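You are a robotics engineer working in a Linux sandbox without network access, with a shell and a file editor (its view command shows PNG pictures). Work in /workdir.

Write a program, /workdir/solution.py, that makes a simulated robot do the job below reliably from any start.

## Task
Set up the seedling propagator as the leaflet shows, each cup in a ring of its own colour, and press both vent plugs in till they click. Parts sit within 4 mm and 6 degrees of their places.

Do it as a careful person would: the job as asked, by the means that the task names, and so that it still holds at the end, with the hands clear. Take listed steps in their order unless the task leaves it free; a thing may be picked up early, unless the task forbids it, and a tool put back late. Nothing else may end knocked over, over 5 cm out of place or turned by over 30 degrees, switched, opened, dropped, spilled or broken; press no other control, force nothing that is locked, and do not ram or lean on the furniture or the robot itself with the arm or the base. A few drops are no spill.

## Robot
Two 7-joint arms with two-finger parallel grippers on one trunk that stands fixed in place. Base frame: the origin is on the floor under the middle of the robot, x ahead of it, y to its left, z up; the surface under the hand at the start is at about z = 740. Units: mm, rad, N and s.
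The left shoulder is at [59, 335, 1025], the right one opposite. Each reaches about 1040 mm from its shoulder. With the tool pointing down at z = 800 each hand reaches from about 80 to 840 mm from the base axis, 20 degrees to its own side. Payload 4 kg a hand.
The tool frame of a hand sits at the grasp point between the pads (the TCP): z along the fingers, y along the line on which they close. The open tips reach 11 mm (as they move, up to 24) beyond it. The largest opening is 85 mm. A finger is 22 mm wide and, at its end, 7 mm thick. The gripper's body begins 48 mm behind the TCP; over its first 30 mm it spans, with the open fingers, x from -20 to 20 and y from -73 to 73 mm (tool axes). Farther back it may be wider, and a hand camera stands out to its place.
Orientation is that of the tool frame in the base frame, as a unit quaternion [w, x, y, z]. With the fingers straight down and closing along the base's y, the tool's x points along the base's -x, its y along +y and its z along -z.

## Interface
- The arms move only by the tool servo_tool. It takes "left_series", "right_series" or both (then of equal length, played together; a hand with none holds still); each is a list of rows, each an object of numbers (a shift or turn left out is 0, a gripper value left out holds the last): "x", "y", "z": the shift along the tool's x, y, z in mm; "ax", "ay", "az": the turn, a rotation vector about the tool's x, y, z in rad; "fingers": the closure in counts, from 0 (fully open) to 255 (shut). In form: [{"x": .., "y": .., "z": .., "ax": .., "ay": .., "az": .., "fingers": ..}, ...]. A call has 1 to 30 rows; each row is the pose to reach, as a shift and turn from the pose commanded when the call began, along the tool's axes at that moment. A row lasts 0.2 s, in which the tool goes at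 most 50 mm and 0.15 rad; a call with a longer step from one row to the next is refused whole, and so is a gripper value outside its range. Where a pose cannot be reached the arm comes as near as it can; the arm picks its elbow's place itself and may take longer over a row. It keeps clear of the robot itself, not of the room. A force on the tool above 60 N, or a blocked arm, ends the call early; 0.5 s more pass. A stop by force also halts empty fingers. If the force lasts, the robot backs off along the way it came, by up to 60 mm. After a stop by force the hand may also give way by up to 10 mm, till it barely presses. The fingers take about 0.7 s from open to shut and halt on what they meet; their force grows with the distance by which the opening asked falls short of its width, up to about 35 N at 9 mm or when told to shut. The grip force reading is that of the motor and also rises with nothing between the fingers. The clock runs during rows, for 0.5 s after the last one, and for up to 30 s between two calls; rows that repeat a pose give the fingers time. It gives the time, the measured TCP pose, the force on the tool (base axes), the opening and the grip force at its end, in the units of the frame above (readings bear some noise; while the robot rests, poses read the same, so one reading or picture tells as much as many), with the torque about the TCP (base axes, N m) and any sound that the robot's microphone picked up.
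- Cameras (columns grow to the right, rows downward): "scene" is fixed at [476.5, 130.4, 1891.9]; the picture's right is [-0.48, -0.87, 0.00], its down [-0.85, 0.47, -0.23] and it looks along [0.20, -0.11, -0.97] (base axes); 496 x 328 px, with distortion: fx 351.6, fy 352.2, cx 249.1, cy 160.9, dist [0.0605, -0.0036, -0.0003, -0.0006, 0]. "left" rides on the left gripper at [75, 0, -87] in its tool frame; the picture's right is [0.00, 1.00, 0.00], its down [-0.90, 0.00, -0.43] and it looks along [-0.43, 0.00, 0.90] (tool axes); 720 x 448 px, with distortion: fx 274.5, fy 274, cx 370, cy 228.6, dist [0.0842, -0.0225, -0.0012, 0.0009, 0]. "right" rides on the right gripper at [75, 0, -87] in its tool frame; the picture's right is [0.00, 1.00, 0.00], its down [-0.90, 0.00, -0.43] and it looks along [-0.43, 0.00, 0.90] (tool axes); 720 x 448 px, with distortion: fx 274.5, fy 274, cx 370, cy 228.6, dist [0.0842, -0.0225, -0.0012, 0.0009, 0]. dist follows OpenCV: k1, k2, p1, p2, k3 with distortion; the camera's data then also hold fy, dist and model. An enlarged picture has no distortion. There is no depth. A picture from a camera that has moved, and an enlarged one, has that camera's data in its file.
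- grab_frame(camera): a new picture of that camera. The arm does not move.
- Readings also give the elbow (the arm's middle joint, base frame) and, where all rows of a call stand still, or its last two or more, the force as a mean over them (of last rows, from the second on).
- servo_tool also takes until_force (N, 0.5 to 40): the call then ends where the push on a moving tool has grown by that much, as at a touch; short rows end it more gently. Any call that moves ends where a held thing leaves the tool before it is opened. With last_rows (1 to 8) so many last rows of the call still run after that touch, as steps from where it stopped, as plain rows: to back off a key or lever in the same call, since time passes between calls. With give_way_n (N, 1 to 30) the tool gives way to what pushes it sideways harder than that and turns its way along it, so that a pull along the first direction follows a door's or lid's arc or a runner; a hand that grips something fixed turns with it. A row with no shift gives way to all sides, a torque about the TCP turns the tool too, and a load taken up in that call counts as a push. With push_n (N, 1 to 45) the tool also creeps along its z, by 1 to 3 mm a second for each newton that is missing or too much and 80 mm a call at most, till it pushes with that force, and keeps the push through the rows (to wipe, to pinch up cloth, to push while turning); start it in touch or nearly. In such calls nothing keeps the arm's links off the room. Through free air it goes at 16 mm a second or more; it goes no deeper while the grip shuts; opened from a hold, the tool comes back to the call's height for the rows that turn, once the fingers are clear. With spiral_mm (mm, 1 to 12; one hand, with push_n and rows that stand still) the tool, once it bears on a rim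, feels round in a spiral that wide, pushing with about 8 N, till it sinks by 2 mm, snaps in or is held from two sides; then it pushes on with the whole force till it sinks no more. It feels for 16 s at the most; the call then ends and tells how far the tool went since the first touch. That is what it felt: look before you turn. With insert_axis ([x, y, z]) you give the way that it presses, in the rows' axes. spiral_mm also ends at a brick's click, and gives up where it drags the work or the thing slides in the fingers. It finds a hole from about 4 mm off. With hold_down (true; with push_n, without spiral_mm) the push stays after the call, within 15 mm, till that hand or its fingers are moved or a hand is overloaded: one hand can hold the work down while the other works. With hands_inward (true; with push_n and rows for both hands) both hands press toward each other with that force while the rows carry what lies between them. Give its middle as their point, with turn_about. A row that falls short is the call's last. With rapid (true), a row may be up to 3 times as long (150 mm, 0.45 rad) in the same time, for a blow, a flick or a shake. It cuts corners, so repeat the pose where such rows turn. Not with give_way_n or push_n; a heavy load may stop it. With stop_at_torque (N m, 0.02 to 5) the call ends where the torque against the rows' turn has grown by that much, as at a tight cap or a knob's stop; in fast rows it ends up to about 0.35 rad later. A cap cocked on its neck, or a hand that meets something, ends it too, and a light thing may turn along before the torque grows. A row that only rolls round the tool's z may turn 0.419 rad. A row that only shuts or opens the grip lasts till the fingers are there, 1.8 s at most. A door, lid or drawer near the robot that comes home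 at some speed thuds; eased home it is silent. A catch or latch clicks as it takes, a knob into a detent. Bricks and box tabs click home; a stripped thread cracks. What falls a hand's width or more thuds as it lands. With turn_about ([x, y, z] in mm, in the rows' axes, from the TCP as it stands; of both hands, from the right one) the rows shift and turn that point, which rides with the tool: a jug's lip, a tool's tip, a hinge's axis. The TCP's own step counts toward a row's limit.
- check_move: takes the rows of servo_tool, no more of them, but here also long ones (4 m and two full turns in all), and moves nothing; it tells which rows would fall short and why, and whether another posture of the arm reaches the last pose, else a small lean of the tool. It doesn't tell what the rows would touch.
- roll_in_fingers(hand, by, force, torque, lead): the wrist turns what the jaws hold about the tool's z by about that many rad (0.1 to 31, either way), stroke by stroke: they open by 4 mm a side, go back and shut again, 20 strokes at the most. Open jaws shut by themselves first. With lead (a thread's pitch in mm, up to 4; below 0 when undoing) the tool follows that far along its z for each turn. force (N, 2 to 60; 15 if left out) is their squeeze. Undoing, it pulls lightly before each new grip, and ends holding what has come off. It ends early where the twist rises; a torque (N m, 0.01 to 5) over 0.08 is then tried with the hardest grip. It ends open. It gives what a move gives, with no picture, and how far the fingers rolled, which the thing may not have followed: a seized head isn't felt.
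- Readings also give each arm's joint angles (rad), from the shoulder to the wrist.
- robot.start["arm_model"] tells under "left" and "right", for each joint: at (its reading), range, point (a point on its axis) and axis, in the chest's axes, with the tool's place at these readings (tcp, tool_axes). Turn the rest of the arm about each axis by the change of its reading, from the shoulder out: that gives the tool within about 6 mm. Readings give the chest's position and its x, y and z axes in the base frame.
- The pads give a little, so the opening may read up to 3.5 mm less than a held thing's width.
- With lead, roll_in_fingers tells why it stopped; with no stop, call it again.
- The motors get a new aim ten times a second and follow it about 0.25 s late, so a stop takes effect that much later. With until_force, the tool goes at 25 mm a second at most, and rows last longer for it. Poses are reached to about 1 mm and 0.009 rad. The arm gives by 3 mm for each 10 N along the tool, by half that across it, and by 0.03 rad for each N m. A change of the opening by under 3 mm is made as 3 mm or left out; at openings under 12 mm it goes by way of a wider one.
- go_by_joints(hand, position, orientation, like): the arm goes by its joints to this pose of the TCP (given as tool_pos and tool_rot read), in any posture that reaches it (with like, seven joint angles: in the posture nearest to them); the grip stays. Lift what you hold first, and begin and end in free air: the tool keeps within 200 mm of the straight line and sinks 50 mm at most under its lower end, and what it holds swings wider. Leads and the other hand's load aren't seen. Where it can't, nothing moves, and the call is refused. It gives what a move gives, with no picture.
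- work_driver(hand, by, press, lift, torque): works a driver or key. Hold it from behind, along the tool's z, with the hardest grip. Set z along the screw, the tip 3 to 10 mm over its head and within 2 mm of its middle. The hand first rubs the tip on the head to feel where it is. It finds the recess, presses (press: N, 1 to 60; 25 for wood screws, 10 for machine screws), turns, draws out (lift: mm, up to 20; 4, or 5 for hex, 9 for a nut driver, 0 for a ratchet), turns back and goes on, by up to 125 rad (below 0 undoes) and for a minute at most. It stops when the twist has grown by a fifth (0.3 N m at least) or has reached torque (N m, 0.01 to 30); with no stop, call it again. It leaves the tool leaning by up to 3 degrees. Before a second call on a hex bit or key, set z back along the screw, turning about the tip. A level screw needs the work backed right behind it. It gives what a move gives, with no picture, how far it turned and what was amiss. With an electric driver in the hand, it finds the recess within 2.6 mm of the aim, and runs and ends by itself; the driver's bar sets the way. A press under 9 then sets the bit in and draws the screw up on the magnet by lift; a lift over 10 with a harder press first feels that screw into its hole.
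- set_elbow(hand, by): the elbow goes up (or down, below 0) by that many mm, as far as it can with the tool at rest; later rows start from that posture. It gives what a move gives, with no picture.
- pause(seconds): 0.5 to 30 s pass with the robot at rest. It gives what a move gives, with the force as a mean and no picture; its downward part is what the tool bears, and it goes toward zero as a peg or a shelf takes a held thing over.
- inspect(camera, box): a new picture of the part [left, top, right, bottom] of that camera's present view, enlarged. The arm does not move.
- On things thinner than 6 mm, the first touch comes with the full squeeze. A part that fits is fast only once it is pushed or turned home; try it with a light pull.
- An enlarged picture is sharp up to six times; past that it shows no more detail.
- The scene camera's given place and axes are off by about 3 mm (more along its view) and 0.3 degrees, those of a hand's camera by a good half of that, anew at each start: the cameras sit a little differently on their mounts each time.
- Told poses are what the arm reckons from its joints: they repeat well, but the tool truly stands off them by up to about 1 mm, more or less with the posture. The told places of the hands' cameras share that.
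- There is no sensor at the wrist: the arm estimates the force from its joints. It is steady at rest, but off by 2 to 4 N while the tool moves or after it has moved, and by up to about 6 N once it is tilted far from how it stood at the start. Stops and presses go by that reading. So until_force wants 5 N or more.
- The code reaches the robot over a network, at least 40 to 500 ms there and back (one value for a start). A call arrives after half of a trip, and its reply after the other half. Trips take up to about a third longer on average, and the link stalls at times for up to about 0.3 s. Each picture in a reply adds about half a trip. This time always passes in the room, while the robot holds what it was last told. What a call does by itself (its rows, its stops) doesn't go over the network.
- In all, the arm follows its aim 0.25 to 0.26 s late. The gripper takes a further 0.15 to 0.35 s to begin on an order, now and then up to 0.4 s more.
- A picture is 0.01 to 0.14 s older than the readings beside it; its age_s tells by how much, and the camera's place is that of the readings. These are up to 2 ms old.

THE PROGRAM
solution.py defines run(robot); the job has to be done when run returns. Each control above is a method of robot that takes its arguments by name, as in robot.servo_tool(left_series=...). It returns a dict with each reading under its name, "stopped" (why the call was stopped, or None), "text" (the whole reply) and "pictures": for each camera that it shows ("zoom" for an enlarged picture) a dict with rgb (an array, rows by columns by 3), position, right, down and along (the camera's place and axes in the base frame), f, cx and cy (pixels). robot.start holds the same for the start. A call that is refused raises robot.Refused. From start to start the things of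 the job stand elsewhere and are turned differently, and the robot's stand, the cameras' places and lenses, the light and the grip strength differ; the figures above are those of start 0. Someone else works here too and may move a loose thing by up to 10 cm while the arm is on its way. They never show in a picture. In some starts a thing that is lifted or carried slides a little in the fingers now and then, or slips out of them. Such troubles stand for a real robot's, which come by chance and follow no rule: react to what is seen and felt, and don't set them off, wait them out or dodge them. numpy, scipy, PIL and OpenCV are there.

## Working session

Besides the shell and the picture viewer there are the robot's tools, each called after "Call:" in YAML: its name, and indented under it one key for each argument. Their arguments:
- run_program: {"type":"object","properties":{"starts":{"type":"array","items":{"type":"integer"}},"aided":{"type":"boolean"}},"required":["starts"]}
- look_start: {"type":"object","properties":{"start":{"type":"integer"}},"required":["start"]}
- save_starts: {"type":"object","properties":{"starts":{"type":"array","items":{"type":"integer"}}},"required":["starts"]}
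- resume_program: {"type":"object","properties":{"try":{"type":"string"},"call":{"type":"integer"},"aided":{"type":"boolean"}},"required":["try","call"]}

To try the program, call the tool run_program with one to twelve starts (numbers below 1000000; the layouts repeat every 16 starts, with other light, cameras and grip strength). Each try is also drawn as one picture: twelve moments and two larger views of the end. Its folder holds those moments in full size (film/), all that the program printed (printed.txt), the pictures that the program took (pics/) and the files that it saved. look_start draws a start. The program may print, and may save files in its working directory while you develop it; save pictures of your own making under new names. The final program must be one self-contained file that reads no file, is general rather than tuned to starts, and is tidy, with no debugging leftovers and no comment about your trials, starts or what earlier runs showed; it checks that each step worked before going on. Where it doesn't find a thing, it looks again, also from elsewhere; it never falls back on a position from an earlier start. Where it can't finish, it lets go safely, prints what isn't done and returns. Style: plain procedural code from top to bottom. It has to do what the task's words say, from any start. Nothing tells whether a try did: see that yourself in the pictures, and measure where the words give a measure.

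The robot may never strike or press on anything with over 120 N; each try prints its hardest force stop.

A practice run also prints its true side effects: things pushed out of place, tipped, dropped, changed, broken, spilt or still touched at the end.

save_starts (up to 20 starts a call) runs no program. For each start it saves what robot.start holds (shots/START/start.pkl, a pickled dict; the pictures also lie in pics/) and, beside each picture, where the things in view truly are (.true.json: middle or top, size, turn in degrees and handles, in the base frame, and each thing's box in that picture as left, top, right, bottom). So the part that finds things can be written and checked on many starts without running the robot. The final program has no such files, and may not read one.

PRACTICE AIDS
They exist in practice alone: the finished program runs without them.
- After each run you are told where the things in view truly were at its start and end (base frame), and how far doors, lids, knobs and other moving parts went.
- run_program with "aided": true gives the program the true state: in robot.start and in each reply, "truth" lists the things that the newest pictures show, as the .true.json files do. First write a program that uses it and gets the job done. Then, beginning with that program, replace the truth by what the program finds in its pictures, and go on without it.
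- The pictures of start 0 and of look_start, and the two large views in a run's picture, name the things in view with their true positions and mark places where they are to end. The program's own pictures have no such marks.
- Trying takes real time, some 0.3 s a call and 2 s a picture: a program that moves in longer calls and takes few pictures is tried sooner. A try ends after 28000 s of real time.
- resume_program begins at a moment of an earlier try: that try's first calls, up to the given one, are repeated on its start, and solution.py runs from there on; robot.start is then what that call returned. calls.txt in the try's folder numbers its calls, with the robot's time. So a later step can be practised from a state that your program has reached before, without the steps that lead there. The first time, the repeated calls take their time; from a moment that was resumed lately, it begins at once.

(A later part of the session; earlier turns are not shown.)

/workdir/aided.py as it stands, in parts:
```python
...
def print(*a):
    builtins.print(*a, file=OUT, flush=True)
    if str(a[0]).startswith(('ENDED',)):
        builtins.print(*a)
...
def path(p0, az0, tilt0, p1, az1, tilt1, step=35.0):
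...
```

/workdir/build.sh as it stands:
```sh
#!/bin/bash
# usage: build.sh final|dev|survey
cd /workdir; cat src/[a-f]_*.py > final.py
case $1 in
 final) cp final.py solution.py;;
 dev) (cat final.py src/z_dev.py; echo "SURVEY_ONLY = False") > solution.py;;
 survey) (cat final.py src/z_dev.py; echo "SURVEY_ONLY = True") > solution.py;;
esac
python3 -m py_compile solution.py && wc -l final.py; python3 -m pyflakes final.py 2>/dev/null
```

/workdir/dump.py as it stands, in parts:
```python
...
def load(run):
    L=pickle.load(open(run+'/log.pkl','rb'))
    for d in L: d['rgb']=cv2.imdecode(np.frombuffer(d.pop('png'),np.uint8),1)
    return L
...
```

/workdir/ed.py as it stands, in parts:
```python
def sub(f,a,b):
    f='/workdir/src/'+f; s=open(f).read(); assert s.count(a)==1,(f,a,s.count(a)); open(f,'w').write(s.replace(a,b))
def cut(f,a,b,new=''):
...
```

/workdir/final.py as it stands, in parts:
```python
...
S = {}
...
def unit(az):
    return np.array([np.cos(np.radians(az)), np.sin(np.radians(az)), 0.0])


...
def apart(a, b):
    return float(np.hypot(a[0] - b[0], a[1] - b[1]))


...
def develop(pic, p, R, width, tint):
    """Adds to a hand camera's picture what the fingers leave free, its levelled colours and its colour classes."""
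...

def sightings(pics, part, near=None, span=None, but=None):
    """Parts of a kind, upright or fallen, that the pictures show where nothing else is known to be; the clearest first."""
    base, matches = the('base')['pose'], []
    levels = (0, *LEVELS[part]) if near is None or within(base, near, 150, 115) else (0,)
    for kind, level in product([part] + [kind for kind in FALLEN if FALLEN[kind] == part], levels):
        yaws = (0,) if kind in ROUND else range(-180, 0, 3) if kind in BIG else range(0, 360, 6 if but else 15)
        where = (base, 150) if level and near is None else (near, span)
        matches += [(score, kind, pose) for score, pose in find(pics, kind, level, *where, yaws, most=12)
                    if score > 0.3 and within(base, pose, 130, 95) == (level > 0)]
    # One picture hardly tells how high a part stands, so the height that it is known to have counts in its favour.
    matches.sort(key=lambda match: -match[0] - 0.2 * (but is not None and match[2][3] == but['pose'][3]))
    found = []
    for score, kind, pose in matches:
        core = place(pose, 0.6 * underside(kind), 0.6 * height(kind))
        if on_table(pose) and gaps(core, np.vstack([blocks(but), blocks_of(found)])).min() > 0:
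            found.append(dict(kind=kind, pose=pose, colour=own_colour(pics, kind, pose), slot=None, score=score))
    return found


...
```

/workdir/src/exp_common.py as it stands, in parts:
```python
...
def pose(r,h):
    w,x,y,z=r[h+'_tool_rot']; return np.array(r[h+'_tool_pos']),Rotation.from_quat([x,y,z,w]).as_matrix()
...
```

```bash
cd /workdir; python3 - <<'EOF'
import sys
sys.path.insert(0,'/workdir/src'); sys.path.insert(0,'/workdir')
from ed import *
sub('c_world.py','''    # One picture hardly tells how high a part stands, so the height that it is known to have counts in its favour.
    matches.sort(key=lambda match: -match[0] - 0.2 * (but is not None and match[2][3] == but['pose'][3]))
''','''    matches.sort(key=lambda match: merit(*match, but) if but else match[0], reverse=True)
''')
sub('c_world.py','''def sightings(pics''','''def merit(score, kind, pose, thing):
    """Ranks a match for a known thing. One picture hardly tells heights, so a fallen cup's plant passes for an upright cup in it."""
    return score + 0.2 * (pose[3] == thing['pose'][3]) + 0.2 * (kind == 'fallen cup')


def sightings(pics''')
EOF
cat ed.py; ./build.sh dev; grep -n "def merit" -A18 final.py | cut -c1-150
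```

```text
def sub(f,a,b):
    f='/workdir/src/'+f; s=open(f).read(); assert s.count(a)==1,(f,a,s.count(a)); open(f,'w').write(s.replace(a,b))
def cut(f,a,b,new=''):
    f='/workdir/src/'+f; s=open(f).read(); i=s.index(a); j=s.index(b,i); open(f,'w').write(s[:i]+new+s[j:])
1391 final.py
490:def merit(score, kind, pose, thing):
491-    """Ranks a match for a known thing. One picture hardly tells heights, so a fallen cup's plant passes for an upright cup in it."""
492-    return score + 0.2 * (pose[3] == thing['pose'][3]) + 0.2 * (kind == 'fallen cup')
493-
494-
495-def sightings(pics, part, near=None, span=None, but=None):
496-    """Parts of a kind, upright or fallen, that the pictures show where nothing else is known to be; the clearest first."""
497-    base, matches = the('base')['pose'], []
498-    levels = (0, *LEVELS[part]) if near is None or within(base, near, 150, 115) else (0,)
499-    for kind, level in product([part] + [kind for kind in FALLEN if FALLEN[kind] == part], levels):
500-        yaws = (0,) if kind in ROUND else range(-180, 0, 3) if kind in BIG else range(0, 360, 6 if but else 15)
501-        where = (base, 150) if level and near is None else (near, span)
502-        matches += [(score, kind, pose) for score, pose in find(pics, kind, level, *where, yaws, most=12)
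503-                    if score > 0.3 and within(base, pose, 130, 95) == (level > 0)]
504-    matches.sort(key=lambda match: merit(*match, but) if but else match[0], reverse=True)
505-    found = []
506-    for score, kind, pose in matches:
507-        core = place(pose, 0.6 * underside(kind), 0.6 * height(kind))
508-        if on_table(pose) and gaps(core, np.vstack([blocks(but), blocks_of(found)])).min() > 0:
```

```bash
cd /workdir; cat > src/t66.py <<'EOF'
import sys,pickle,copy,numpy as np
sys.path.insert(0,'/workdir')
import final as F
from dump import load
np.set_printoptions(precision=0,suppress=True)
W=pickle.load(open('/workdir/worlds.pkl','rb'))
for run,idx in (('055_start400',(6,14,23,24,25,33,34)),('055_start406',(6,21)),('054_start1028',(42,49,56))):
    L=load('/workdir/runs/'+run); n=int(run.split('start')[1])%16
    for i in idx:
        d=L[i]; pic=F.develop(d,d['p'],d['R'],d['width'],d['tint'])
        spot=d['p']+np.r_[40*F.unit(d['az'])[:2],0]
        t=min((t for t in d['truth'] if t['name'].endswith('cup')),key=lambda t:F.apart(t['centre'],spot))
        F.S.update(things=[x for x in copy.deepcopy(W[n]) if x['kind'] in('table','base','leaflet')])
        th=dict(kind='fallen cup',pose=np.r_[t['centre'][:2],0,0.],slot=None); F.S['things'].append(th)
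        s=F.sightings([pic],'cup',th['pose'],45,th)
        print(run,i,t['name'],t['tilt'],t['centre'],'->',[(x['kind'],x['pose'],round(x['score'],2)) for x in s[:2]])
EOF
OMP_NUM_THREADS=1 timeout 300 python3 src/t66.py | cut -c1-220
```

```text
055_start400 6 yellow seedling cup 0 [616.0, 3.0, 782.0] -> [('cup', array([618.,   6.,   0.,   0.]), 0.87)]
055_start400 14 yellow seedling cup 77 [546.0, -402.0, 764.0] -> [('fallen cup', array([ 538., -402.,   12.,    0.]), 0.59)]
055_start400 23 white seedling cup 77 [577.0, 16.0, 763.0] -> [('fallen cup', array([572.,  14.,  30.,   0.]), 0.78)]
055_start400 24 yellow seedling cup 77 [546.0, -402.0, 764.0] -> [('fallen cup', array([ 538., -404.,   12.,    0.]), 0.57)]
055_start400 25 white seedling cup 77 [577.0, 16.0, 763.0] -> [('fallen cup', array([582.,  21.,  30.,   0.]), 0.66)]
055_start400 33 yellow seedling cup 77 [546.0, -402.0, 764.0] -> [('fallen cup', array([ 541., -402.,   12.,    0.]), 0.59)]
055_start400 34 white seedling cup 77 [568.0, 33.0, 764.0] -> [('fallen cup', array([563.,  28.,  42.,   0.]), 0.76)]
055_start406 6 white seedling cup 0 [604.0, -118.0, 782.0] -> [('cup', array([ 606., -116.,    0.,    0.]), 0.97)]
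055_start406 21 white seedling cup 77 [571.0, 44.0, 763.0] -> [('fallen cup', array([568.,  52., 300.,   0.]), 0.72)]
054_start1028 42 white seedling cup 77 [708.0, -337.0, 764.0] -> [('cup', array([ 670., -317.,    0.,    0.]), 0.98), ('fallen cup', array([ 708., -337.,   78.,    0.]), 0.77)]
054_start1028 49 white seedling cup 77 [758.0, -360.0, 764.0] -> [('fallen cup', array([ 756., -360.,   48.,    0.]), 0.8)]
054_start1028 56 white seedling cup 77 [652.0, 90.0, 764.0] -> [('fallen cup', array([650.,  85.,  84.,   0.]), 0.74)]
```

Call:
run_program:
  starts: [416,417,418,419,420,421,422,423]
  aided: true

```text
start 416: the program ran to its end; ended at 670 s after 346 calls; force stops 0; side effects: none; picture: runs/056_start416/film.png
truly, at the start (base frame, mm): deck leg middle [535.0, -5.0, 762.0], turned -88.0 degrees; deck leg middle [555.0, 201.0, 762.0], turned -133.0 degrees; deck leg middle [564.0, 299.0, 762.0], turned -104.0 degrees; deck leg middle [572.0, 421.0, 762.0], turned -180.0 degrees; cup deck middle [803.0, -324.0, 756.0], turned -87.0 degrees; red seedling cup middle [597.0, -274.0, 782.0], turned -106.0 degrees; white seedling cup middle [605.0, -71.0, 782.0], turned -7.0 degrees; yellow seedling cup middle [654.0, -455.0, 782.0], turned -37.0 degrees; yellow seedling cup middle [616.0, 3.0, 782.0], turned 62.0 degrees; white seedling cup middle [608.0, -201.0, 782.0], turned 110.0 degrees; red seedling cup middle [647.0, -350.0, 782.0], turned 90.0 degrees; clear dome middle [763.0, 273.0, 805.0], turned -96.0 degrees; vent plug middle [541.0, -169.0, 749.0], turned 12.0 degrees; vent plug middle [570.0, 104.0, 749.0], turned 96.0 degrees; propagator base middle [773.0, -45.0, 755.0], turned -90.0 degrees
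truly, at the end (base frame, mm): deck leg middle [707.0, -143.0, 766.0], turned -126.0 degrees; deck leg middle [834.0, -143.0, 766.0], turned -120.0 degrees; deck leg middle [834.0, 55.0, 766.0], turned -118.0 degrees; deck leg middle [709.0, 56.0, 766.0], turned 178.0 degrees; cup deck middle [771.0, -43.0, 794.0], turned -90.0 degrees; red seedling cup middle [814.0, 22.0, 791.0], turned -130.0 degrees; white seedling cup middle [730.0, -42.0, 791.0], turned -9.0 degrees; yellow seedling cup middle [813.0, -108.0, 791.0], turned 38.0 degrees; yellow seedling cup middle [730.0, 23.0, 791.0], turned 48.0 degrees; white seedling cup middle [814.0, -43.0, 791.0], turned 148.0 degrees; red seedling cup middle [730.0, -109.0, 791.0], turned 139.0 degrees; clear dome middle [773.0, -43.0, 823.0], turned -90.0 degrees; vent plug middle [773.0, -118.0, 874.0], turned 10.0 degrees; vent plug middle [774.0, 32.0, 874.0], turned 97.0 degrees
t670 The propagator is set up.
t670 calls 346 elbow-wall 164 lens {'l': 1.001, 'r': 1.001} cpu 134

start 417: the program ran to its end; ended at 740 s after 367 calls; force stops 0; side effects: none; picture: runs/056_start417/film.png
truly, at the start (base frame, mm): deck leg middle [621.0, 227.0, 762.0], turned -176.0 degrees; deck leg middle [640.0, 160.0, 762.0], turned -162.0 degrees; deck leg middle [622.0, 316.0, 762.0], turned -158.0 degrees; deck leg middle [546.0, 21.0, 762.0], turned 100.0 degrees; cup deck middle [879.0, -361.0, 756.0], turned 77.0 degrees; red seedling cup middle [688.0, -318.0, 782.0], turned -50.0 degrees; white seedling cup middle [586.0, -357.0, 782.0], turned -128.0 degrees; yellow seedling cup middle [568.0, -47.0, 782.0], turned 31.0 degrees; yellow seedling cup middle [581.0, -254.0, 782.0],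 turned 75.0 degrees; white seedling cup middle [559.0, -498.0, 782.0], turned 113.0 degrees; red seedling cup middle [678.0, -237.0, 782.0], turned 16.0 degrees; clear dome middle [798.0, 289.0, 805.0], turned -97.0 degrees; vent plug middle [598.0, 35.0, 749.0], turned 76.0 degrees; vent plug middle [589.0, -136.0, 749.0], turned 68.0 degrees; propagator base middle [773.0, -45.0, 755.0], turned -90.0 degrees
truly, at the end (base frame, mm): deck leg middle [836.0, 53.0, 766.0], turned -172.0 degrees; deck leg middle [711.0, -145.0, 766.0], turned -162.0 degrees; deck leg middle [709.0, 53.0, 766.0], turned -148.0 degrees; cup deck middle [773.0, -46.0, 794.0], turned 90.0 degrees; red seedling cup middle [730.0, -112.0, 791.0], turned -7.0 degrees; white seedling cup middle [731.0, -45.0, 791.0], turned -104.0 degrees; yellow seedling cup middle [732.0, 20.0, 791.0], turned 21.0 degrees; yellow seedling cup middle [816.0, -111.0, 791.0], turned 133.0 degrees; white seedling cup middle [815.0, -45.0, 791.0], turned 128.0 degrees; red seedling cup middle [816.0, 20.0, 791.0], turned 7.0 degrees; clear dome middle [773.0, -46.0, 823.0], turned -90.0 degrees; vent plug middle [773.0, 29.0, 874.0], turned 80.0 degrees; vent plug middle [773.0, -121.0, 874.0], turned 65.0 degrees
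t740 The propagator is set up.
t740 calls 367 elbow-wall 172 lens {'l': 1.0, 'r': 0.998} cpu 131

start 418: the program ran to its end; ended at 755 s after 358 calls; force stops 0; side effects: none; picture: runs/056_start418/film.png
truly, at the start (base frame, mm): deck leg middle [642.0, 162.0, 762.0], turned 152.0 degrees; deck leg middle [596.0, 456.0, 762.0], turned 114.0 degrees; deck leg middle [624.0, 279.0, 762.0], turned 155.0 degrees; deck leg middle [595.0, 112.0, 762.0], turned -45.0 degrees; cup deck middle [913.0, -286.0, 756.0], turned -113.0 degrees; red seedling cup middle [713.0, -363.0, 782.0], turned -168.0 degrees; white seedling cup middle [630.0, -413.0, 782.0], turned -12.0 degrees; yellow seedling cup middle [563.0, -160.0, 782.0], turned 131.0 degrees; yellow seedling cup middle [581.0, -272.0, 782.0], turned -172.0 degrees; white seedling cup middle [630.0, -41.0, 782.0], turned -164.0 degrees; red seedling cup middle [722.0, -203.0, 782.0], turned 122.0 degrees; clear dome middle [764.0, 322.0, 805.0], turned -91.0 degrees; vent plug middle [538.0, 236.0, 749.0], turned 80.0 degrees; vent plug middle [569.0, -21.0, 749.0], turned 16.0 degrees
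truly, at the end (base frame, mm): deck leg middle [834.0, -94.0, 766.0], turned 128.0 degrees; deck leg middle [709.0, 104.0, 766.0], turned 113.0 degrees; deck leg middle [835.0, 103.0, 766.0], turned 159.0 degrees; deck leg middle [709.0, -94.0, 766.0], turned -36.0 degrees; cup deck middle [771.0, 4.0, 794.0], turned -90.0 degrees; red seedling cup middle [730.0, -62.0, 791.0], turned -116.0 degrees; white seedling cup middle [729.0, 5.0, 791.0], turned 19.0 degrees; yellow seedling cup middle [730.0, 71.0, 791.0], turned 122.0 degrees; yellow seedling cup middle [813.0, -62.0, 791.0], turned -106.0 degrees; white seedling cup middle [814.0, 5.0, 791.0], turned 174.0 degrees; red seedling cup middle [814.0, 71.0, 791.0], turned 97.0 degrees; clear dome middle [771.0, 5.0, 823.0], turned -90.0 degrees; vent plug middle [771.0, 80.0, 874.0], turned 72.0 degrees; vent plug middle [771.0, -70.0, 874.0], turned 7.0 degrees
t755 The propagator is set up.
t755 calls 358 elbow-wall 165 lens {'l': 0.996, 'r': 0.996} cpu 134

start 419: the program ran to its end; ended at 721 s after 367 calls; force stops 0; side effects: none; picture: runs/056_start419/film.png
truly, at the start (base frame, mm): deck leg middle [634.0, 153.0, 762.0], turned -123.0 degrees; deck leg middle [602.0, 363.0, 762.0], turned 19.0 degrees; deck leg middle [647.0, 340.0, 762.0], turned 30.0 degrees; deck leg middle [503.0, 172.0, 762.0], turned -98.0 degrees; cup deck middle [871.0, -390.0, 756.0], turned 46.0 degrees; red seedling cup middle [572.0, -3.0, 782.0], turned -105.0 degrees; white seedling cup middle [563.0, -257.0, 782.0], turned 75.0 degrees; yellow seedling cup middle [619.0, -374.0, 782.0], turned -63.0 degrees; yellow seedling cup middle [736.0, -201.0, 782.0], turned 159.0 degrees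; white seedling cup middle [633.0, -82.0, 782.0], turned 90.0 degrees; red seedling cup middle [652.0, -193.0, 782.0], turned -27.0 degrees; clear dome middle [790.0, 328.0, 805.0], turned -87.0 degrees; vent plug middle [565.0, 122.0, 749.0], turned -17.0 degrees; vent plug middle [576.0, -125.0, 749.0], turned -119.0 degrees; propagator base middle [773.0, 5.0, 755.0], turned -90.0 degrees
truly, at the end (base frame, mm): deck leg middle [835.0, -92.0, 766.0], turned -154.0 degrees; deck leg middle [709.0, 104.0, 766.0], turned 28.0 degrees; deck leg middle [835.0, 105.0, 766.0], turned 34.0 degrees; deck leg middle [710.0, -93.0, 766.0], turned -91.0 degrees; cup deck middle [772.0, 6.0, 794.0], turned 90.0 degrees; red seedling cup middle [814.0, 73.0, 791.0], turned -144.0 degrees; white seedling cup middle [814.0, 7.0, 791.0], turned 69.0 degrees; yellow seedling cup middle [814.0, -59.0, 791.0], turned 11.0 degrees; yellow seedling cup middle [730.0, 72.0, 791.0], turned 136.0 degrees; white seedling cup middle [730.0, 6.0, 791.0], turned 94.0 degrees; red seedling cup middle [730.0, -61.0, 791.0], turned 12.0 degrees; clear dome middle [772.0, 8.0, 823.0], turned -90.0 degrees; vent plug middle [772.0, 83.0, 874.0], turned -14.0 degrees; vent plug middle [772.0, -67.0, 874.0], turned -121.0 degrees
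t221 Looking again, as the right hand did not get through: stopped in row 3 (right hand): the held thing left the tool; the commanded pose is now the measured one
t721 The propagator is set up.
t721 calls 367 elbow-wall 182 lens {'l': 1.006, 'r': 0.999} cpu 173

start 420: the program ran to its end; ended at 1072 s after 431 calls; force stops 0; side effects: none; picture: runs/056_start420/film.png
truly, at the start (base frame, mm): deck leg middle [573.0, -174.0, 762.0], turned 50.0 degrees; deck leg middle [727.0, 70.0, 762.0], turned -167.0 degrees; deck leg middle [664.0, -51.0, 762.0], turned -14.0 degrees; deck leg middle [607.0, 45.0, 762.0], turned -58.0 degrees; cup deck middle [849.0, -394.0, 756.0], turned 89.0 degrees; red seedling cup middle [683.0, -503.0, 782.0], turned -66.0 degrees; white seedling cup middle [706.0, -412.0, 782.0], turned -111.0 degrees; yellow seedling cup middle [647.0, -129.0, 782.0], turned 114.0 degrees; yellow seedling cup middle [671.0, -207.0, 782.0], turned -68.0 degrees; white seedling cup middle [670.0, -321.0, 782.0], turned 88.0 degrees; red seedling cup middle [609.0, -399.0, 782.0], turned 11.0 degrees; clear dome middle [804.0, 270.0, 805.0], turned -68.0 degrees; vent plug middle [611.0, -269.0, 749.0], turned -26.0 degrees; vent plug middle [628.0, 184.0, 749.0], turned -158.0 degrees
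truly, at the end (base frame, mm): deck leg middle [760.0, 1.0, 766.0], turned -120.0 degrees; deck leg middle [760.0, -196.0, 766.0], turned -3.0 degrees; deck leg middle [886.0, 2.0, 766.0], turned -49.0 degrees; cup deck middle [823.0, -98.0, 794.0], turned 90.0 degrees; red seedling cup middle [782.0, -164.0, 791.0], turned -151.0 degrees; white seedling cup middle [866.0, -98.0, 791.0], turned -70.0 degrees; yellow seedling cup middle [781.0, -32.0, 791.0], turned 104.0 degrees; yellow seedling cup middle [867.0, -164.0, 791.0], turned -48.0 degrees; white seedling cup middle [782.0, -98.0, 791.0], turned 84.0 degrees; red seedling cup middle [865.0, -32.0, 791.0], turned 7.0 degrees; clear dome middle [824.0, -97.0, 823.0], turned -90.0 degrees; vent plug middle [824.0, -172.0, 874.0], turned -21.0 degrees; vent plug middle [823.0, -22.0, 874.0], turned -168.0 degrees
t466 Looking again, as the left hand did not get through: stopped in row 3 (left hand): the held thing left the tool; the commanded pose is now the measured one
t609 Looking again, as the right hand did not get through: stopped in row 4 (right hand): the held thing left the tool; the commanded pose is now the measured one
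t1072 The propagator is set up.
t1072 calls 431 elbow-wall 193 lens {'l': 1.005, 'r': 0.997} cpu 257

start 421: the program ran to its end; ended at 768 s after 368 calls; force stops 0; side effects: none; picture: runs/056_start421/film.png
truly, at the start (base frame, mm): deck leg middle [573.0, 32.0, 762.0], turned -1.0 degrees; deck leg middle [604.0, 313.0, 762.0], turned -76.0 degrees; deck leg middle [687.0, 441.0, 762.0], turned 138.0 degrees; deck leg middle [628.0, 239.0, 762.0], turned -123.0 degrees; cup deck middle [812.0, -338.0, 756.0], turned -86.0 degrees; red seedling cup middle [652.0, -226.0, 782.0], turned -88.0 degrees; white seedling cup middle [669.0, -303.0, 782.0], turned -144.0 degrees; yellow seedling cup middle [538.0, -261.0, 782.0], turned -127.0 degrees; yellow seedling cup middle [601.0, -458.0, 782.0], turned 156.0 degrees; white seedling cup middle [529.0, -362.0, 782.0], turned 27.0 degrees; red seedling cup middle [606.0, -83.0, 782.0], turned -125.0 degrees; clear dome middle [939.0, 301.0, 805.0], turned -172.0 degrees; vent plug middle [577.0, -181.0, 749.0], turned 75.0 degrees; vent plug middle [712.0, 142.0, 749.0], turned 143.0 degrees
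truly, at the end (base frame, mm): deck leg middle [710.0, -143.0, 766.0], turned -38.0 degrees; deck leg middle [836.0, 55.0, 766.0], turned -66.0 degrees; deck leg middle [709.0, 55.0, 766.0], turned 137.0 degrees; deck leg middle [835.0, -143.0, 766.0], turned -165.0 degrees; cup deck middle [773.0, -44.0, 794.0], turned -90.0 degrees; red seedling cup middle [731.0, -110.0, 791.0], turned -50.0 degrees; white seedling cup middle [731.0, -43.0, 791.0], turned -146.0 degrees; yellow seedling cup middle [730.0, 21.0, 791.0], turned -122.0 degrees; yellow seedling cup middle [814.0, -110.0, 791.0], turned -127.0 degrees; white seedling cup middle [815.0, -44.0, 791.0], turned 40.0 degrees; red seedling cup middle [814.0, 23.0, 791.0], turned -161.0 degrees; clear dome middle [772.0, -44.0, 823.0], turned -90.0 degrees; vent plug middle [773.0, -119.0, 874.0], turned 75.0 degrees; vent plug middle [772.0, 31.0, 874.0], turned 147.0 degrees
t231 Looking again, as the right hand did not get through: stopped in row 4 (right hand): the held thing left the tool; the commanded pose is now the measured one
t768 The propagator is set up.
t768 calls 368 elbow-wall 196 lens {'l': 1.006, 'r': 1.01} cpu 178

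start 422: the program ran to its end; ended at 695 s after 336 calls; force stops 0; side effects: none; picture: runs/056_start422/film.png
truly, at the start (base frame, mm): deck leg middle [715.0, 264.0, 762.0], turned -85.0 degrees; deck leg middle [685.0, 101.0, 762.0], turned -65.0 degrees; deck leg middle [731.0, 87.0, 762.0], turned -111.0 degrees; deck leg middle [537.0, 213.0, 762.0], turned 68.0 degrees; cup deck middle [917.0, -500.0, 756.0], turned -85.0 degrees; red seedling cup middle [717.0, -332.0, 782.0], turned 148.0 degrees; white seedling cup middle [592.0, -333.0, 782.0], turned 178.0 degrees; yellow seedling cup middle [676.0, -635.0, 782.0], turned -151.0 degrees; yellow seedling cup middle [607.0, -431.0, 782.0], turned 65.0 degrees; white seedling cup middle [604.0, -118.0, 782.0], turned 15.0 degrees; red seedling cup middle [723.0, -440.0, 782.0], turned -106.0 degrees; clear dome middle [908.0, 230.0, 805.0], turned -178.0 degrees; vent plug middle [636.0, -51.0, 749.0], turned 117.0 degrees; vent plug middle [647.0, -213.0, 749.0], turned -108.0 degrees; propagator base middle [773.0, -145.0, 755.0], turned -90.0 degrees
truly, at the end (base frame, mm): deck leg middle [708.0, -44.0, 766.0], turned -66.0 degrees; deck leg middle [706.0, -242.0, 766.0], turned -154.0 degrees; deck leg middle [834.0, -45.0, 766.0], turned 72.0 degrees; cup deck middle [770.0, -143.0, 794.0], turned -91.0 degrees; red seedling cup middle [813.0, -77.0, 791.0], turned 136.0 degrees; white seedling cup middle [813.0, -143.0, 791.0], turned -179.0 degrees; yellow seedling cup middle [811.0, -210.0, 791.0], turned -57.0 degrees; yellow seedling cup middle [730.0, -77.0, 791.0], turned 34.0 degrees; white seedling cup middle [729.0, -143.0, 791.0], turned 9.0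 degrees; red seedling cup middle [728.0, -209.0, 791.0], turned -48.0 degrees; clear dome middle [771.0, -143.0, 823.0], turned 90.0 degrees; vent plug middle [772.0, -68.0, 874.0], turned 103.0 degrees; vent plug middle [771.0, -218.0, 874.0], turned -111.0 degrees
t694 The propagator is set up.
t694 calls 336 elbow-wall 246 lens {'l': 1.006, 'r': 0.993} cpu 137

start 423: the program ran to its end; ended at 880 s after 426 calls; force stops 0; side effects: none; picture: runs/056_start423/film.png
truly, at the start (base frame, mm): deck leg middle [655.0, 290.0, 762.0], turned 28.0 degrees; deck leg middle [592.0, -39.0, 762.0], turned -129.0 degrees; deck leg middle [677.0, -2.0, 762.0], turned -81.0 degrees; deck leg middle [569.0, 153.0, 762.0], turned -140.0 degrees; cup deck middle [908.0, -483.0, 756.0], turned -163.0 degrees; red seedling cup middle [634.0, -153.0, 782.0], turned 150.0 degrees; white seedling cup middle [669.0, -251.0, 782.0], turned 43.0 degrees; yellow seedling cup middle [597.0, -476.0, 782.0], turned 117.0 degrees; yellow seedling cup middle [767.0, -292.0, 782.0], turned -1.0 degrees; white seedling cup middle [621.0, -353.0, 782.0], turned -61.0 degrees; red seedling cup middle [701.0, -388.0, 782.0], turned -132.0 degrees; clear dome middle [867.0, 274.0, 805.0], turned 15.0 degrees; vent plug middle [706.0, 74.0, 749.0], turned 66.0 degrees; vent plug middle [699.0, 122.0, 749.0], turned -1.0 degrees; propagator base middle [823.0, -95.0, 755.0], turned -90.0 degrees
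truly, at the end (base frame, mm): deck leg middle [758.0, 2.0, 766.0], turned 40.0 degrees; deck leg middle [759.0, -196.0, 766.0], turned -106.0 degrees; deck leg middle [884.0, 2.0, 766.0], turned -130.0 degrees; cup deck middle [822.0, -97.0, 794.0], turned -90.0 degrees; red seedling cup middle [863.0, -31.0, 791.0], turned 144.0 degrees; white seedling cup middle [780.0, -97.0, 791.0], turned 63.0 degrees; yellow seedling cup middle [864.0, -163.0, 791.0], turned 172.0 degrees; yellow seedling cup middle [779.0, -32.0, 791.0], turned 89.0 degrees; white seedling cup middle [864.0, -97.0, 791.0], turned -83.0 degrees; red seedling cup middle [779.0, -163.0, 791.0], turned -84.0 degrees; clear dome middle [822.0, -97.0, 823.0], turned -90.0 degrees; vent plug middle [823.0, -172.0, 874.0], turned 78.0 degrees; vent plug middle [822.0, -22.0, 874.0], turned 12.0 degrees
t325 Looking again, as the cup is not between the fingers
t554 Looking again, as the right hand did not get through: stopped in row 3 (right hand): the held thing left the tool; the commanded pose is now the measured one
t880 The propagator is set up.
t880 calls 426 elbow-wall 155 lens {'l': 1.004, 'r': 0.999} cpu 213
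```

```bash
cd /workdir; for s in 419 420 421 423; do echo == $s; grep -E "^(PRINT|PLAN|SLID|REFUSED)|EXAMINED False" runs/056_start$s/log.txt | cut -c1-170 | grep -vE "^SLID.*tool frame \[ ?-?[01]\.. +-?[01]\.. +-?[01]\..?\]" | head -40; done; echo; grep -h "fit socket" runs/056_start*/log.txt | cut -c1-100 | sort | head -40
```

```text
== 419
PLAN leg [647.5 342.5   0.    0. ] -> [835.  101.5 -90.    4. ] effort 8.6 left [ 0.7 30. ] [ 4.4 30. ] 15 0.2s
PLAN leg [635.  152.5   0.    0. ] -> [837. -94. -90.   4.] effort 5.4 left [-16.  50.] [-47.1  50. ] 15 0.3s
PLAN leg [602.5 365.    0.    0. ] -> [710.2 103.9 -89.8   4. ] effort 7.9 left [ 2.9 35. ] [12. 35.] 15 0.3s
PLAN leg [502.5 170.    0.    0. ] -> [711.7 -93.2 -89.9   4. ] effort 10.5 left [-18.2  30. ] [-11.  30.] 15 0.4s
PLAN deck [ 867.5 -392.5 -135.     0. ] -> [774.    5.5 -89.9  38. ] effort 3.5 right [-45.  40.] [ 0.1 40. ] 50 0.1s
PRINT Looking again, as the right hand did not get through: stopped in row 3 (right hand): the held thing left the tool; the commanded pose is now the measured one
PLAN deck [ 872.5 -392.5 -132.     0. ] -> [770.   5. -90.  38.] effort 5.3 right [-42.  40.] [ 0. 40.] 50 0.0s
PLAN white cup [ 562.5 -260.     0.     0. ] -> [813.1   3.4 -90.1   9. ] effort 5.7 right [ 7.6 35. ] [ 2.6 35. ] 45 0.2s
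PLAN red cup [572.5  -2.5   0.    0. ] -> [812.5  69.9 -89.8   9. ] effort 8.1 left [-30.5  40. ] [-68.1  40. ] 45 0.4s
PLAN yellow cup [ 615.  -377.5    0.     0. ] -> [815.8 -60.9 -89.5   9. ] effort 8.7 right [-4. 35.] [68.6 35. ] 45 0.3s
PLAN white cup [632.5 -85.    0.    0. ] -> [731.    3.1 -89.7   9. ] effort 4.4 right [21.6 35. ] [24.8 35. ] 45 0.4s
PLAN yellow cup [ 737.5 -202.5    0.     0. ] -> [729.   69.1 -89.8   9. ] effort 8.6 left [-26.1  35. ] [-50.  35.] 45 0.4s
PLAN red cup [ 652.5 -195.     0.     0. ] -> [732.  -60.8 -89.5   9. ] effort 5.5 right [12.1 35. ] [50.5 35. ] 45 0.3s
PLAN dome [790.  327.5 -87.    0. ] -> [772.2   2.6 -89.5  18. ] effort 1.2 left [ 3. 35.] [ 0.5 35. ] 60 0.0s
SLID clear dome 602.7 tool frame [-3.7 -0.3  5.5] world [ 0.1  0.3 -6.6] tilt 0 at [772.0, 6.0, 910.0]
PLAN plug [565.  122.5   0.    0. ] -> [774.2  81.2 -90.  125. ] effort 1.7 left [-20.6  35. ] [-18.1  35. ] 26 0.4s
PLAN plug [ 575.  -127.5    0.     0. ] -> [773.6 -68.  -90.7 125. ] effort 1.7 right [19.8 35. ] [19. 35.] 26 0.4s
PRINT The propagator is set up.
PRINT calls 367 elbow-wall 182 lens {'l': 1.006, 'r': 0.999} cpu 173
== 420
PLAN leg [607.5  42.5   0.    0. ] -> [887.5   4.  -90.    4. ] effort 6.2 right [31.9 50. ] [40.9 50. ] 15 0.3s
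PLAN leg [ 575. -175.    0.    0.] -> [ 884.5 -195.7  -90.1    4. ] effort 7.4 right [15.5 35. ] [-11.1  35. ] 15 0.3s
PLAN leg [727.5  67.5   0.    0. ] -> [760.3  -1.5 -89.9   4. ] effort 9.1 left [-40.2  35. ] [ 6.1 35. ] 15 0.3s
PLAN leg [665.  -52.5   0.    0. ] -> [ 761.9 -198.7  -89.5    4. ] effort 10.9 right [-17.  30.] [-9.9 30. ] 15 0.5s
PLAN deck [ 850. -395.  -90.    0.] -> [824.1 -97.5 -90.   38. ] effort 0.9 right [ 0. 35.] [ 0. 35.] 50 0.0s
PLAN white cup [ 707.5 -412.5    0.     0. ] -> [866.4 -96.8 -90.    9. ] effort 7.0 right [-36.3  35. ] [ 5.4 35. ] 45 0.1s
PLAN red cup [ 610. -400.    0.    0.] -> [866.3 -31.2 -89.9   9. ] effort 16.8 right [-6.1 45. ] [-0.7 45. ] 45 0.1s
PLAN yellow cup [ 675. -210.    0.    0.] -> [ 866.5 -163.2  -89.9    9. ] effort 13.0 right [20.5 40. ] [41.2 40. ] 45 0.2s
PLAN red cup [ 610. -400.    0.    0.] -> [866.1 -31.5 -89.9   9. ] effort 16.8 right [-6.1 45. ] [-0.7 45. ] 45 0.2s
PLAN white cup [ 672.5 -320.     0.     0. ] -> [782.2 -97.7 -89.9   9. ] effort 5.2 right [21.3 35. ] [16.9 35. ] 45 0.2s
PLAN red cup [ 610. -400.    0.    0.] -> [865.6 -31.1 -89.9   9. ] effort 18.2 right [-6.1 50. ] [-20.7  50. ] 45 0.1s
PLAN yellow cup [ 650. -130.    0.    0.] -> [781.6 -31.3 -89.9   9. ] effort 5.8 left [-35.6  35. ] [-45.1  35. ] 45 0.3s
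PRINT Looking again, as the left hand did not get through: stopped in row 3 (left hand): the held thing left the tool; the commanded pose is now the measured one
PLAN red cup [ 610. -400.    0.    0.] -> [867.  -31.5 -90.    9. ] effort 18.3 right [-6.1 50. ] [-20.7  50. ] 45 0.1s
PLAN yellow cup [ 645. -135.    0.    0.] -> [783.  -31.5 -90.    9. ] effort 7.9 left [-36.1  35. ] [-45.1  35. ] 45 0.2s
PLAN red cup [ 610. -400.    0.    0.] -> [865.2 -32.1 -89.4   9. ] effort 23.4 right [-6.1 40. ] [-10.7  40. ] 45 0.2s
PLAN red cup [ 685. -505.    0.    0.] -> [ 782.4 -164.9  -89.4    9. ] effort 5.9 right [-13.9  35. ] [52.3 35. ] 45 0.3s
SLID red seedling cup 608.8 tool frame [-141.4  -66.6   29.2] world [ -87.1   81.7 -105. ] tilt 0 at [609.0, -399.0, 782.0]
PRINT Looking again, as the right hand did not get through: stopped in row 4 (right hand): the held thing left the tool; the commanded pose is now the measured one
PLAN fallen cup [ 622.5 -557.5  225.     0. ] -> [ 800. -545.    0.    0.] effort 9.9 right [-135.  -20.] [-14.7  57. ] 45 24.4s
PLAN red cup [ 610. -400.    0.    0.] -> [867.  -31.5 -90.    9. ] effort 23.5 right [-6.1 40. ] [-10.7  40. ] 45 0.2s
PLAN red cup [ 805. -550.    0.    0.] -> [ 783.  -163.5  -90.     9. ] effort 5.8 right [-15.  35.] [42.4 35. ] 45 0.2s
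PLAN red cup [ 610. -400.    0.    0.] -> [865.7 -31.6 -89.9   9. ] effort 23.5 right [-6.1 40. ] [-10.7  40. ] 45 0.1s
PLAN dome [822.5 217.5 -69.    0. ] -> [825.3 -97.1 -89.8  18. ] effort 6.6 left [21. 55.] [ 0.2 55. ] 60 0.0s
PLAN plug [627.5 182.5   0.    0. ] -> [823.9 -26.1 -89.7 125. ] effort 2.3 left [-13.7  40. ] [-23.7  40. ] 26 0.4s
PLAN plug [ 612.5 -270.     0.     0. ] -> [ 824.7 -172.5  -89.1  125. ] effort 1.6 right [ 6.1 35. ] [11.1 35. ] 26 0.3s
PRINT The propagator is set up.
PRINT calls 431 elbow-wall 193 lens {'l': 1.005, 'r': 0.997} cpu 257
== 421
PLAN leg [605. 315.   0.   0.] -> [835.  54. -90.   4.] effort 8.0 left [-1.9 35. ] [11.4 35. ] 15 0.2s
PLAN leg [627.5 240.    0.    0. ] -> [ 835.5 -144.5  -89.9    4. ] effort 5.7 left [-8.6 50. ] [-49.9  50. ] 15 0.3s
PLAN leg [685.  442.5   0.    0. ] -> [706.7  54.7 -89.7   4. ] effort 7.9 left [ 8.9 35. ] [ 8.4 35. ] 15 0.2s
PLAN leg [572.5  32.5   0.    0. ] -> [ 709.6 -143.5  -89.9    4. ] effort 8.1 right [32.7 35. ] [-4.9 35. ] 15 0.4s
PLAN deck [ 812.5 -337.5  -87.     0. ] -> [773.1 -44.9 -89.9  38. ] effort 1.1 right [ 3. 35.] [ 0.1 35. ] 50 0.0s
SLID cup deck 231.0 tool frame [-66.1  -1.4  95.3] world [   0.6    1.4 -116. ] tilt 0 at [813.0, -337.0, 756.0]
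PRINT Looking again, as the right hand did not get through: stopped in row 4 (right hand): the held thing left the tool; the commanded pose is now the measured one
PLAN deck [ 812.5 -337.5  -84.     0. ] -> [770. -45. -90.  38.] effort 3.2 right [ 6. 35.] [ 0. 35.] 50 0.0s
SLID cup deck 316.3 tool frame [-2.2 -0.3  3.3] world [ 0.1  0.3 -4. ] tilt 0 at [803.0, -309.0, 886.0]
PLAN white cup [ 530.  -362.5    0.     0. ] -> [815.9 -44.7 -90.4   9. ] effort 5.8 right [-3. 30.] [ 9.6 30. ] 45 0.2s
PLAN red cup [605. -85.   0.   0.] -> [815.6  21.1 -89.8   9. ] effort 9.4 left [-34.8  40. ] [-71.  40.] 45 0.4s
PLAN yellow cup [ 602.5 -460.     0.     0. ] -> [ 813.8 -109.9  -89.9    9. ] effort 8.6 right [-11.7  35. ] [65.5 35. ] 45 0.2s
PLAN white cup [ 670. -305.    0.    0.] -> [731.3 -44.3 -89.8   9. ] effort 5.7 right [22.6 35. ] [21.7 35. ] 45 0.3s
PLAN yellow cup [ 537.5 -262.5    0.     0. ] -> [731.4  21.1 -89.8   9. ] effort 6.5 left [-48.  35.] [-43.2  35. ] 45 0.4s
SLID yellow seedling cup 529.6 tool frame [-3.2 -0.1  4.3] world [-0.   0.1 -5.3] tilt 0 at [730.0, 21.0, 881.0]
PLAN red cup [ 655. -230.    0.    0.] -> [ 729.6 -109.9  -89.9    9. ] effort 5.5 right [ 9.1 35. ] [47.1 35. ] 45 0.3s
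PLAN dome [ 937.5  300.  -171.     0. ] -> [660.  347.5 -90.    0. ] effort 5.8 left [ 9. 45.] [90. 45.] 12 2.6s
PLAN dome [660.4 347.4 -90.    0. ] -> [773.  -44.5 -90.   18. ] effort 2.1 left [ 0. 40.] [ 0. 40.] 60 0.0s
PLAN plug [710.  142.5   0.    0. ] -> [772.2  31.1 -89.9 125. ] effort 1.9 left [-25.2  35. ] [-21.5  35. ] 26 0.4s
PLAN plug [ 577.5 -180.     0.     0. ] -> [ 771.6 -120.2  -90.5  125. ] effort 1.7 right [15. 35.] [15.6 35. ] 26 0.3s
PRINT The propagator is set up.
PRINT calls 368 elbow-wall 196 lens {'l': 1.006, 'r': 1.01} cpu 178
== 423
PLAN leg [567.5 155.    0.    0. ] -> [885.   4. -90.   4.] effort 6.7 right [40.8 50. ] [51. 50.] 15 0.3s
PLAN leg [590. -40.   0.   0.] -> [ 881.4 -195.   -90.1    4. ] effort 7.4 right [26.6 35. ] [-11.  35.] 15 0.4s
PLAN leg [652.5 290.    0.    0. ] -> [759.2   3.3 -89.8   4. ] effort 8.1 left [-3.9 35. ] [ 6.4 35. ] 15 0.4s
SLID deck leg 169.2 tool frame [-1.9 -0.   2.1] world [-0.3 -0.  -2.8] tilt 0 at [758.0, 3.0, 813.0]
PLAN leg [677.5  -2.5   0.    0. ] -> [ 758.1 -196.3  -89.5    4. ] effort 8.7 right [26.1 30. ] [ 0.4 30. ] 15 0.3s
PLAN deck [ 907.5 -480.  -162.     0. ] -> [ 797.5 -480.  -134.6    0. ] effort 14.6 right [18. 40.] [45.4 40. ] 6 2.0s
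PLAN deck [ 797.5 -479.9 -134.3    0. ] -> [821.8 -95.9 -89.6  38. ] effort 2.2 right [-44.3  35. ] [ 0.4 35. ] 50 0.0s
PLAN white cup [ 670. -250.    0.    0.] -> [863.8 -95.2 -89.6   9. ] effort 5.7 right [ 7.2 35. ] [ 5.5 35. ] 45 0.3s
PRINT Looking again, as the cup is not between the fingers
PLAN white cup [ 620.  -352.5    0.     0. ] -> [862. -95. -90.   9.] effort 7.7 right [28.4 35. ] [ 5.6 35. ] 45 0.2s
PLAN red cup [ 635.  -152.5    0.     0. ] -> [863.3 -29.6 -89.9   9. ] effort 14.1 left [-37.5  45. ] [-42.9  45. ] 45 0.3s
PLAN yellow cup [ 597.5 -475.     0.     0. ] -> [ 863.6 -161.8  -90.2    9. ] effort 12.7 right [-13.2  40. ] [41.3 40. ] 45 0.2s
PLAN white cup [ 595. -275.    0.    0.] -> [778.7 -96.4 -90.1   9. ] effort 4.3 right [ 5.8 35. ] [17. 35.] 45 0.4s
PLAN yellow cup [ 767.5 -292.5    0.     0. ] -> [779.3 -30.1 -90.1   9. ] effort 8.7 right [ 3.2 40. ] [-18.6  40. ] 45 0.3s
PRINT Looking again, as the right hand did not get through: stopped in row 3 (right hand): the held thing left the tool; the commanded pose is now the measured one
PLAN yellow cup [ 757.5 -300.     0.     0. ] -> [778.  -31.5 -90.    9. ] effort 10.1 left [-50.  55.] [-35.2  55. ] 45 0.2s
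PLAN red cup [ 700.  -387.5    0.     0. ] -> [ 779.1 -162.1  -90.1    9. ] effort 5.7 right [-4.3 35. ] [42.5 35. ] 45 0.2s
PLAN dome [ 862.5  272.5 -165.     0. ] -> [707.5 270.  -29.9   0. ] effort 2.0 left [15. 35.] [-29.9  35. ] 12 4.0s
PLAN dome [ 707.8  270.7 -210.2    0. ] -> [820.3 -97.  -89.9  18. ] effort 5.6 right [59.8 45. ] [ 0.1 45. ] 60 0.0s
PLAN plug [695.  122.5   0.    0. ] -> [821.3 -20.3 -89.6 125. ] effort 3.2 left [-37.  40.] [-23.4  40. ] 26 0.3s
PLAN plug [702.5  72.5   0.    0. ] -> [ 821.7 -169.5  -89.7  125. ] effort 3.3 right [ 0.1 35. ] [11.4 35. ] 26 0.3s
PRINT The propagator is set up.
PRINT calls 426 elbow-wall 155 lens {'l': 1.004, 'r': 0.999} cpu 213

    fit socket 0.57 [709.7  55.  -89.7   0. ] err [0.2 0.  0.  0. ] tilt 0
    fit socket 0.57 [882.4   3.2 -90.    0. ] err [-3.1 -0.8  0.   0. ] tilt 0
    fit socket 0.59 [ 832.9 -242.9  -89.9    0. ] err [-1.6  2.1  0.   0. ] tilt 0
    fit socket 0.59 [711.1  53.7 -89.8   0. ] err [ 1.6 -0.3  0.   0. ] tilt 0
    fit socket 0.59 [835.3 -46.8 -89.8   0. ] err [-0.2 -0.8  0.   0. ] tilt 0
    fit socket 0.60 [757.5   3.  -89.7   0. ] err [-2.  0.  0.  0.] tilt 0
    fit socket 0.60 [833.4  52.4 -90.2   0. ] err [-2.1 -1.6  0.   0. ] tilt 0
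    fit socket 0.60 [834.7 101.3 -90.1   0. ] err [-0.8 -2.7  0.   0. ] tilt 0
    fit socket 0.60 [839.2  54.7 -90.    0. ] err [3.7 0.7 0.  0. ] tilt 0
    fit socket 0.61 [ 833.1 -142.9  -90.1    0. ] err [-2.4  1.1  0.   0. ] tilt 0
    fit socket 0.61 [ 835.3 -143.7  -90.2    0. ] err [0.8 1.3 0.  0. ] tilt 0
    fit socket 0.61 [ 838.  -143.4  -89.9    0. ] err [2.5 0.6 0.  0. ] tilt 0
    fit socket 0.61 [832.7 -92.3 -89.8   0. ] err [-1.8  2.7  0.   0. ] tilt 0
    fit socket 0.61 [836.4 -94.1 -89.8   0. ] err [ 0.9 -0.1  0.   0. ] tilt 0
    fit socket 0.62 [884.6   2.9 -90.    0. ] err [-0.9 -1.1  0.   0. ] tilt 0
    fit socket 0.64 [711.2 105.8 -89.9   0. ] err [1.7 0.8 0.  0. ] tilt 0
    fit socket 0.64 [836.1  53.7 -89.9   0. ] err [ 0.6 -0.3  0.   0. ] tilt 0
    fit socket 0.65 [ 711.3 -144.8  -89.9    0. ] err [ 1.8 -0.8  0.   0. ] tilt 0
    fit socket 0.65 [ 885.  -194.2  -89.9    0. ] err [0.5 0.8 0.  0. ] tilt 0
    fit socket 0.66 [706.7 -44.7 -90.4   0. ] err [-0.8  0.3  0.   0. ] tilt 0
    fit socket 0.66 [707.3 104.3 -89.6   0. ] err [-1.2  0.3  0.   0. ] tilt 0
    fit socket 0.67 [759.6   1.3 -89.6   0. ] err [-0.9 -1.7  0.   0. ] tilt 0
    fit socket 0.68 [ 706.4 -242.6  -90.4    0. ] err [-1.1  0.4  0.   0. ] tilt 0
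    fit socket 0.69 [ 710.6 -144.2  -89.8    0. ] err [ 1.1 -1.2  0.   0. ] tilt 0
    fit socket 0.69 [ 759.  -194.9  -89.6    0. ] err [-0.5  1.1  0.   0. ] tilt 0
    fit socket 0.70 [ 713.1 -143.7  -89.8    0. ] err [ 3.6 -0.7  0.   0. ] tilt 0
    fit socket 0.70 [711.2 -93.3 -90.    0. ] err [ 1.7 -0.3  0.   0. ] tilt 0
    fit socket 0.72 [ 886.2 -194.7  -89.8    0. ] err [1.7 0.3 0.  0. ] tilt 0
    fit socket 0.73 [707.4 -93.3 -89.9   0. ] err [-2.1  0.7  0.   0. ] tilt 0
    fit socket 0.74 [ 761.2 -195.8  -89.8    0. ] err [0.7 0.2 0.  0. ] tilt 0
    fit socket 0.74 [711.7  57.1 -90.2   0. ] err [2.2 2.1 0.  0. ] tilt 0
    fit socket 0.77 [837.6 104.3 -90.    0. ] err [2.1 0.3 0.  0. ] tilt 0
```

```bash
cd /workdir; python3 - <<'EOF'
import glob,re,collections
C=collections.Counter(); n=0
for f in sorted(glob.glob('runs/*/log.txt')):
    r=f.split('/')[1]
    if int(r[:3])<20: continue
    L=open(f).read().split('\n')
    if not any('The propagator is set up' in l or 'Not done' in l for l in L): continue
    n+=1
    last=None; ok=any('The propagator is set up' in l for l in L)
    for i,l in enumerate(L):
        if l.startswith('PLAN') and '->' in l: last=l
        if l.startswith('PRINT') and ('left the tool' in l or 'slipped out' in l):
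            kind=re.match(r'PLAN ([a-z ]+)',last).group(1).split()[-1]
            C[kind,ok]+=1
            if kind=='plug' or not ok:
                nxt=next((x for x in L[i:] if x.startswith('PLAN')),'')
                print(r,kind,ok,'|',last[5:50],'|',nxt[5:60])
print(n,sorted(C.items()))
EOF
```

```text
022_start76 cup False | white cup [ 530.  -672.5    0.     0. ] -> [  | white cup [632.5  35.    0.    0. ] -> [ 728.  -142.5  
022_start79 leg False | leg [542.5 125.    0.    0. ] -> [ 711.5 -141 | leg [985. 235.   0.   0.] -> [ 710.  -141.5  -90.     4
025_start111 leg False | leg [645.  137.5   0.    0. ] -> [832.5  54.  | leg [647.5 140.    0.    0. ] -> [832.5  54.  -90.    4
032_start230 cup False | yellow cup [ 607.5 -432.5    0.     0. ] -> [ | fallen cup [ 545.  -352.5   90.     0. ] -> [ 630. -375
032_start262 deck False | deck [ 915. -500.  -87.    0.] -> [ 773.3 -14 | deck [ 915.  -497.5  -87.     0. ] -> [ 772.5 -147.5  -
043_start1015 leg False | leg [590. -35.   0.   0.] -> [ 760.  -191.5   | fallen leg [675.   72.5 330.    0. ] -> [627.5 210.  28
047_start333 plug False | plug [ 587.5 -230.     0.     0. ] -> [821.4  | 
108 [(('cup', False), 2), (('cup', True), 15), (('deck', False), 1), (('deck', True), 2), (('dome', True), 1), (('leg', False), 3), (('leg', True), 2), (('plug', False), 1)]
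```

```bash
cd /workdir; python3 - <<'EOF'
import sys
sys.path.insert(0,'/workdir/src'); sys.path.insert(0,'/workdir')
from ed import *
sub('c_world.py','''    """Ranks a match for a known thing. One picture hardly tells heights, so a fallen cup's plant passes for an upright cup in it."""
''','''    """Ranks a match for a known thing. One picture hardly tells heights: a fallen cup's plant passes for an upright cup."""
''')
EOF
./build.sh final; awk '{ if (length($0)>130) print FILENAME": "FNR": "length($0) }' solution.py; grep -nE "open\(|pickle|truth|import |debug|start [0-9]|TODO" solution.py; python3 - <<'EOF'
import ast,re
s=open('/workdir/solution.py').read(); t=ast.parse(s)
names=[n.name for n in t.body if isinstance(n,(ast.FunctionDef,ast.ClassDef))]+[x.id for n in t.body if isinstance(n,ast.Assign) for tg in n.targets for x in ast.walk(tg) if isinstance(x,ast.Name)]
print('unused:',[n for n in names if len(re.findall(r'\b'+n+r'\b',s))<2])
print('while loops:',[n.lineno for n in ast.walk(t) if isinstance(n,ast.While)])
EOF
```

```text
1391 final.py
solution.py: 230: 135
solution.py: 232: 131
solution.py: 814: 132
solution.py: 912: 134
solution.py: 931: 131
solution.py: 1380: 135
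7:from contextlib import suppress
8:from functools import lru_cache
9:from itertools import islice, product
11:import cv2
12:import numpy as np
13:from scipy.spatial.transform import Rotation
unused: ['run']
while loops: [726, 1054]
```

```bash
cd /workdir; for n in 230 232 814 912 931 1380; do sed -n ${n}p solution.py; done; sed -n '724,731p;1053,1056p' solution.py
```

```text
                ('green', False, 150, patch(range(-100, 101, 100), (88,))), ('green', False, 122, patch(range(-205, 206, 10), (72,)))],
    'plug': [('orange', True, 18, circle(10.3, 16)), ('orange', False, 19, circle(2.5, 4)), ('orange', False, 12, circle(21, 16))],
                   dict(CUP, low=12, behind=-4, wide=66, turns=(0,), tilts=(-20, -25, -15, -30, -10), lean=77, foot=(-40.4, 14.1))],
    return (spot for spot in spots if on_table(place(spot, underside(kind))) and gaps(place(spot, underside(kind)), solid).min() > 30)
    options = [(*easiest(hand, pose, None, tilt, gripped(TOUCHES[kind], tilt), 0, solid), hand) for hand in SIDE for tilt in TILTS]
    S.update(robot=robot, now=robot.start, things=[], tint={}, lens={}, load=None, heard='', wary=False, tried=[], empty=[], surveys=0)
        raise Mishap('there is no free way for the %s hand' % hand)
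    path = course(stance(hand), stations, 32)
    while path:
        count = int(np.clip((elbow_room(hand) - 70) / 42, 2, 24))
        move(hand, *path[:count], width=None if load else 85)
        path = path[count:]
        mind_elbow(hand)

    rise = height(kind) - grip['low'] + 8
    while rise < 90 and clearance([shifted(take, rise)], tool_points(grip['wide']), blocks(thing)) < 8:
        rise += 10
    move(hand, shifted(take, 100), shifted(take, rise), width=grip['wide'])
```

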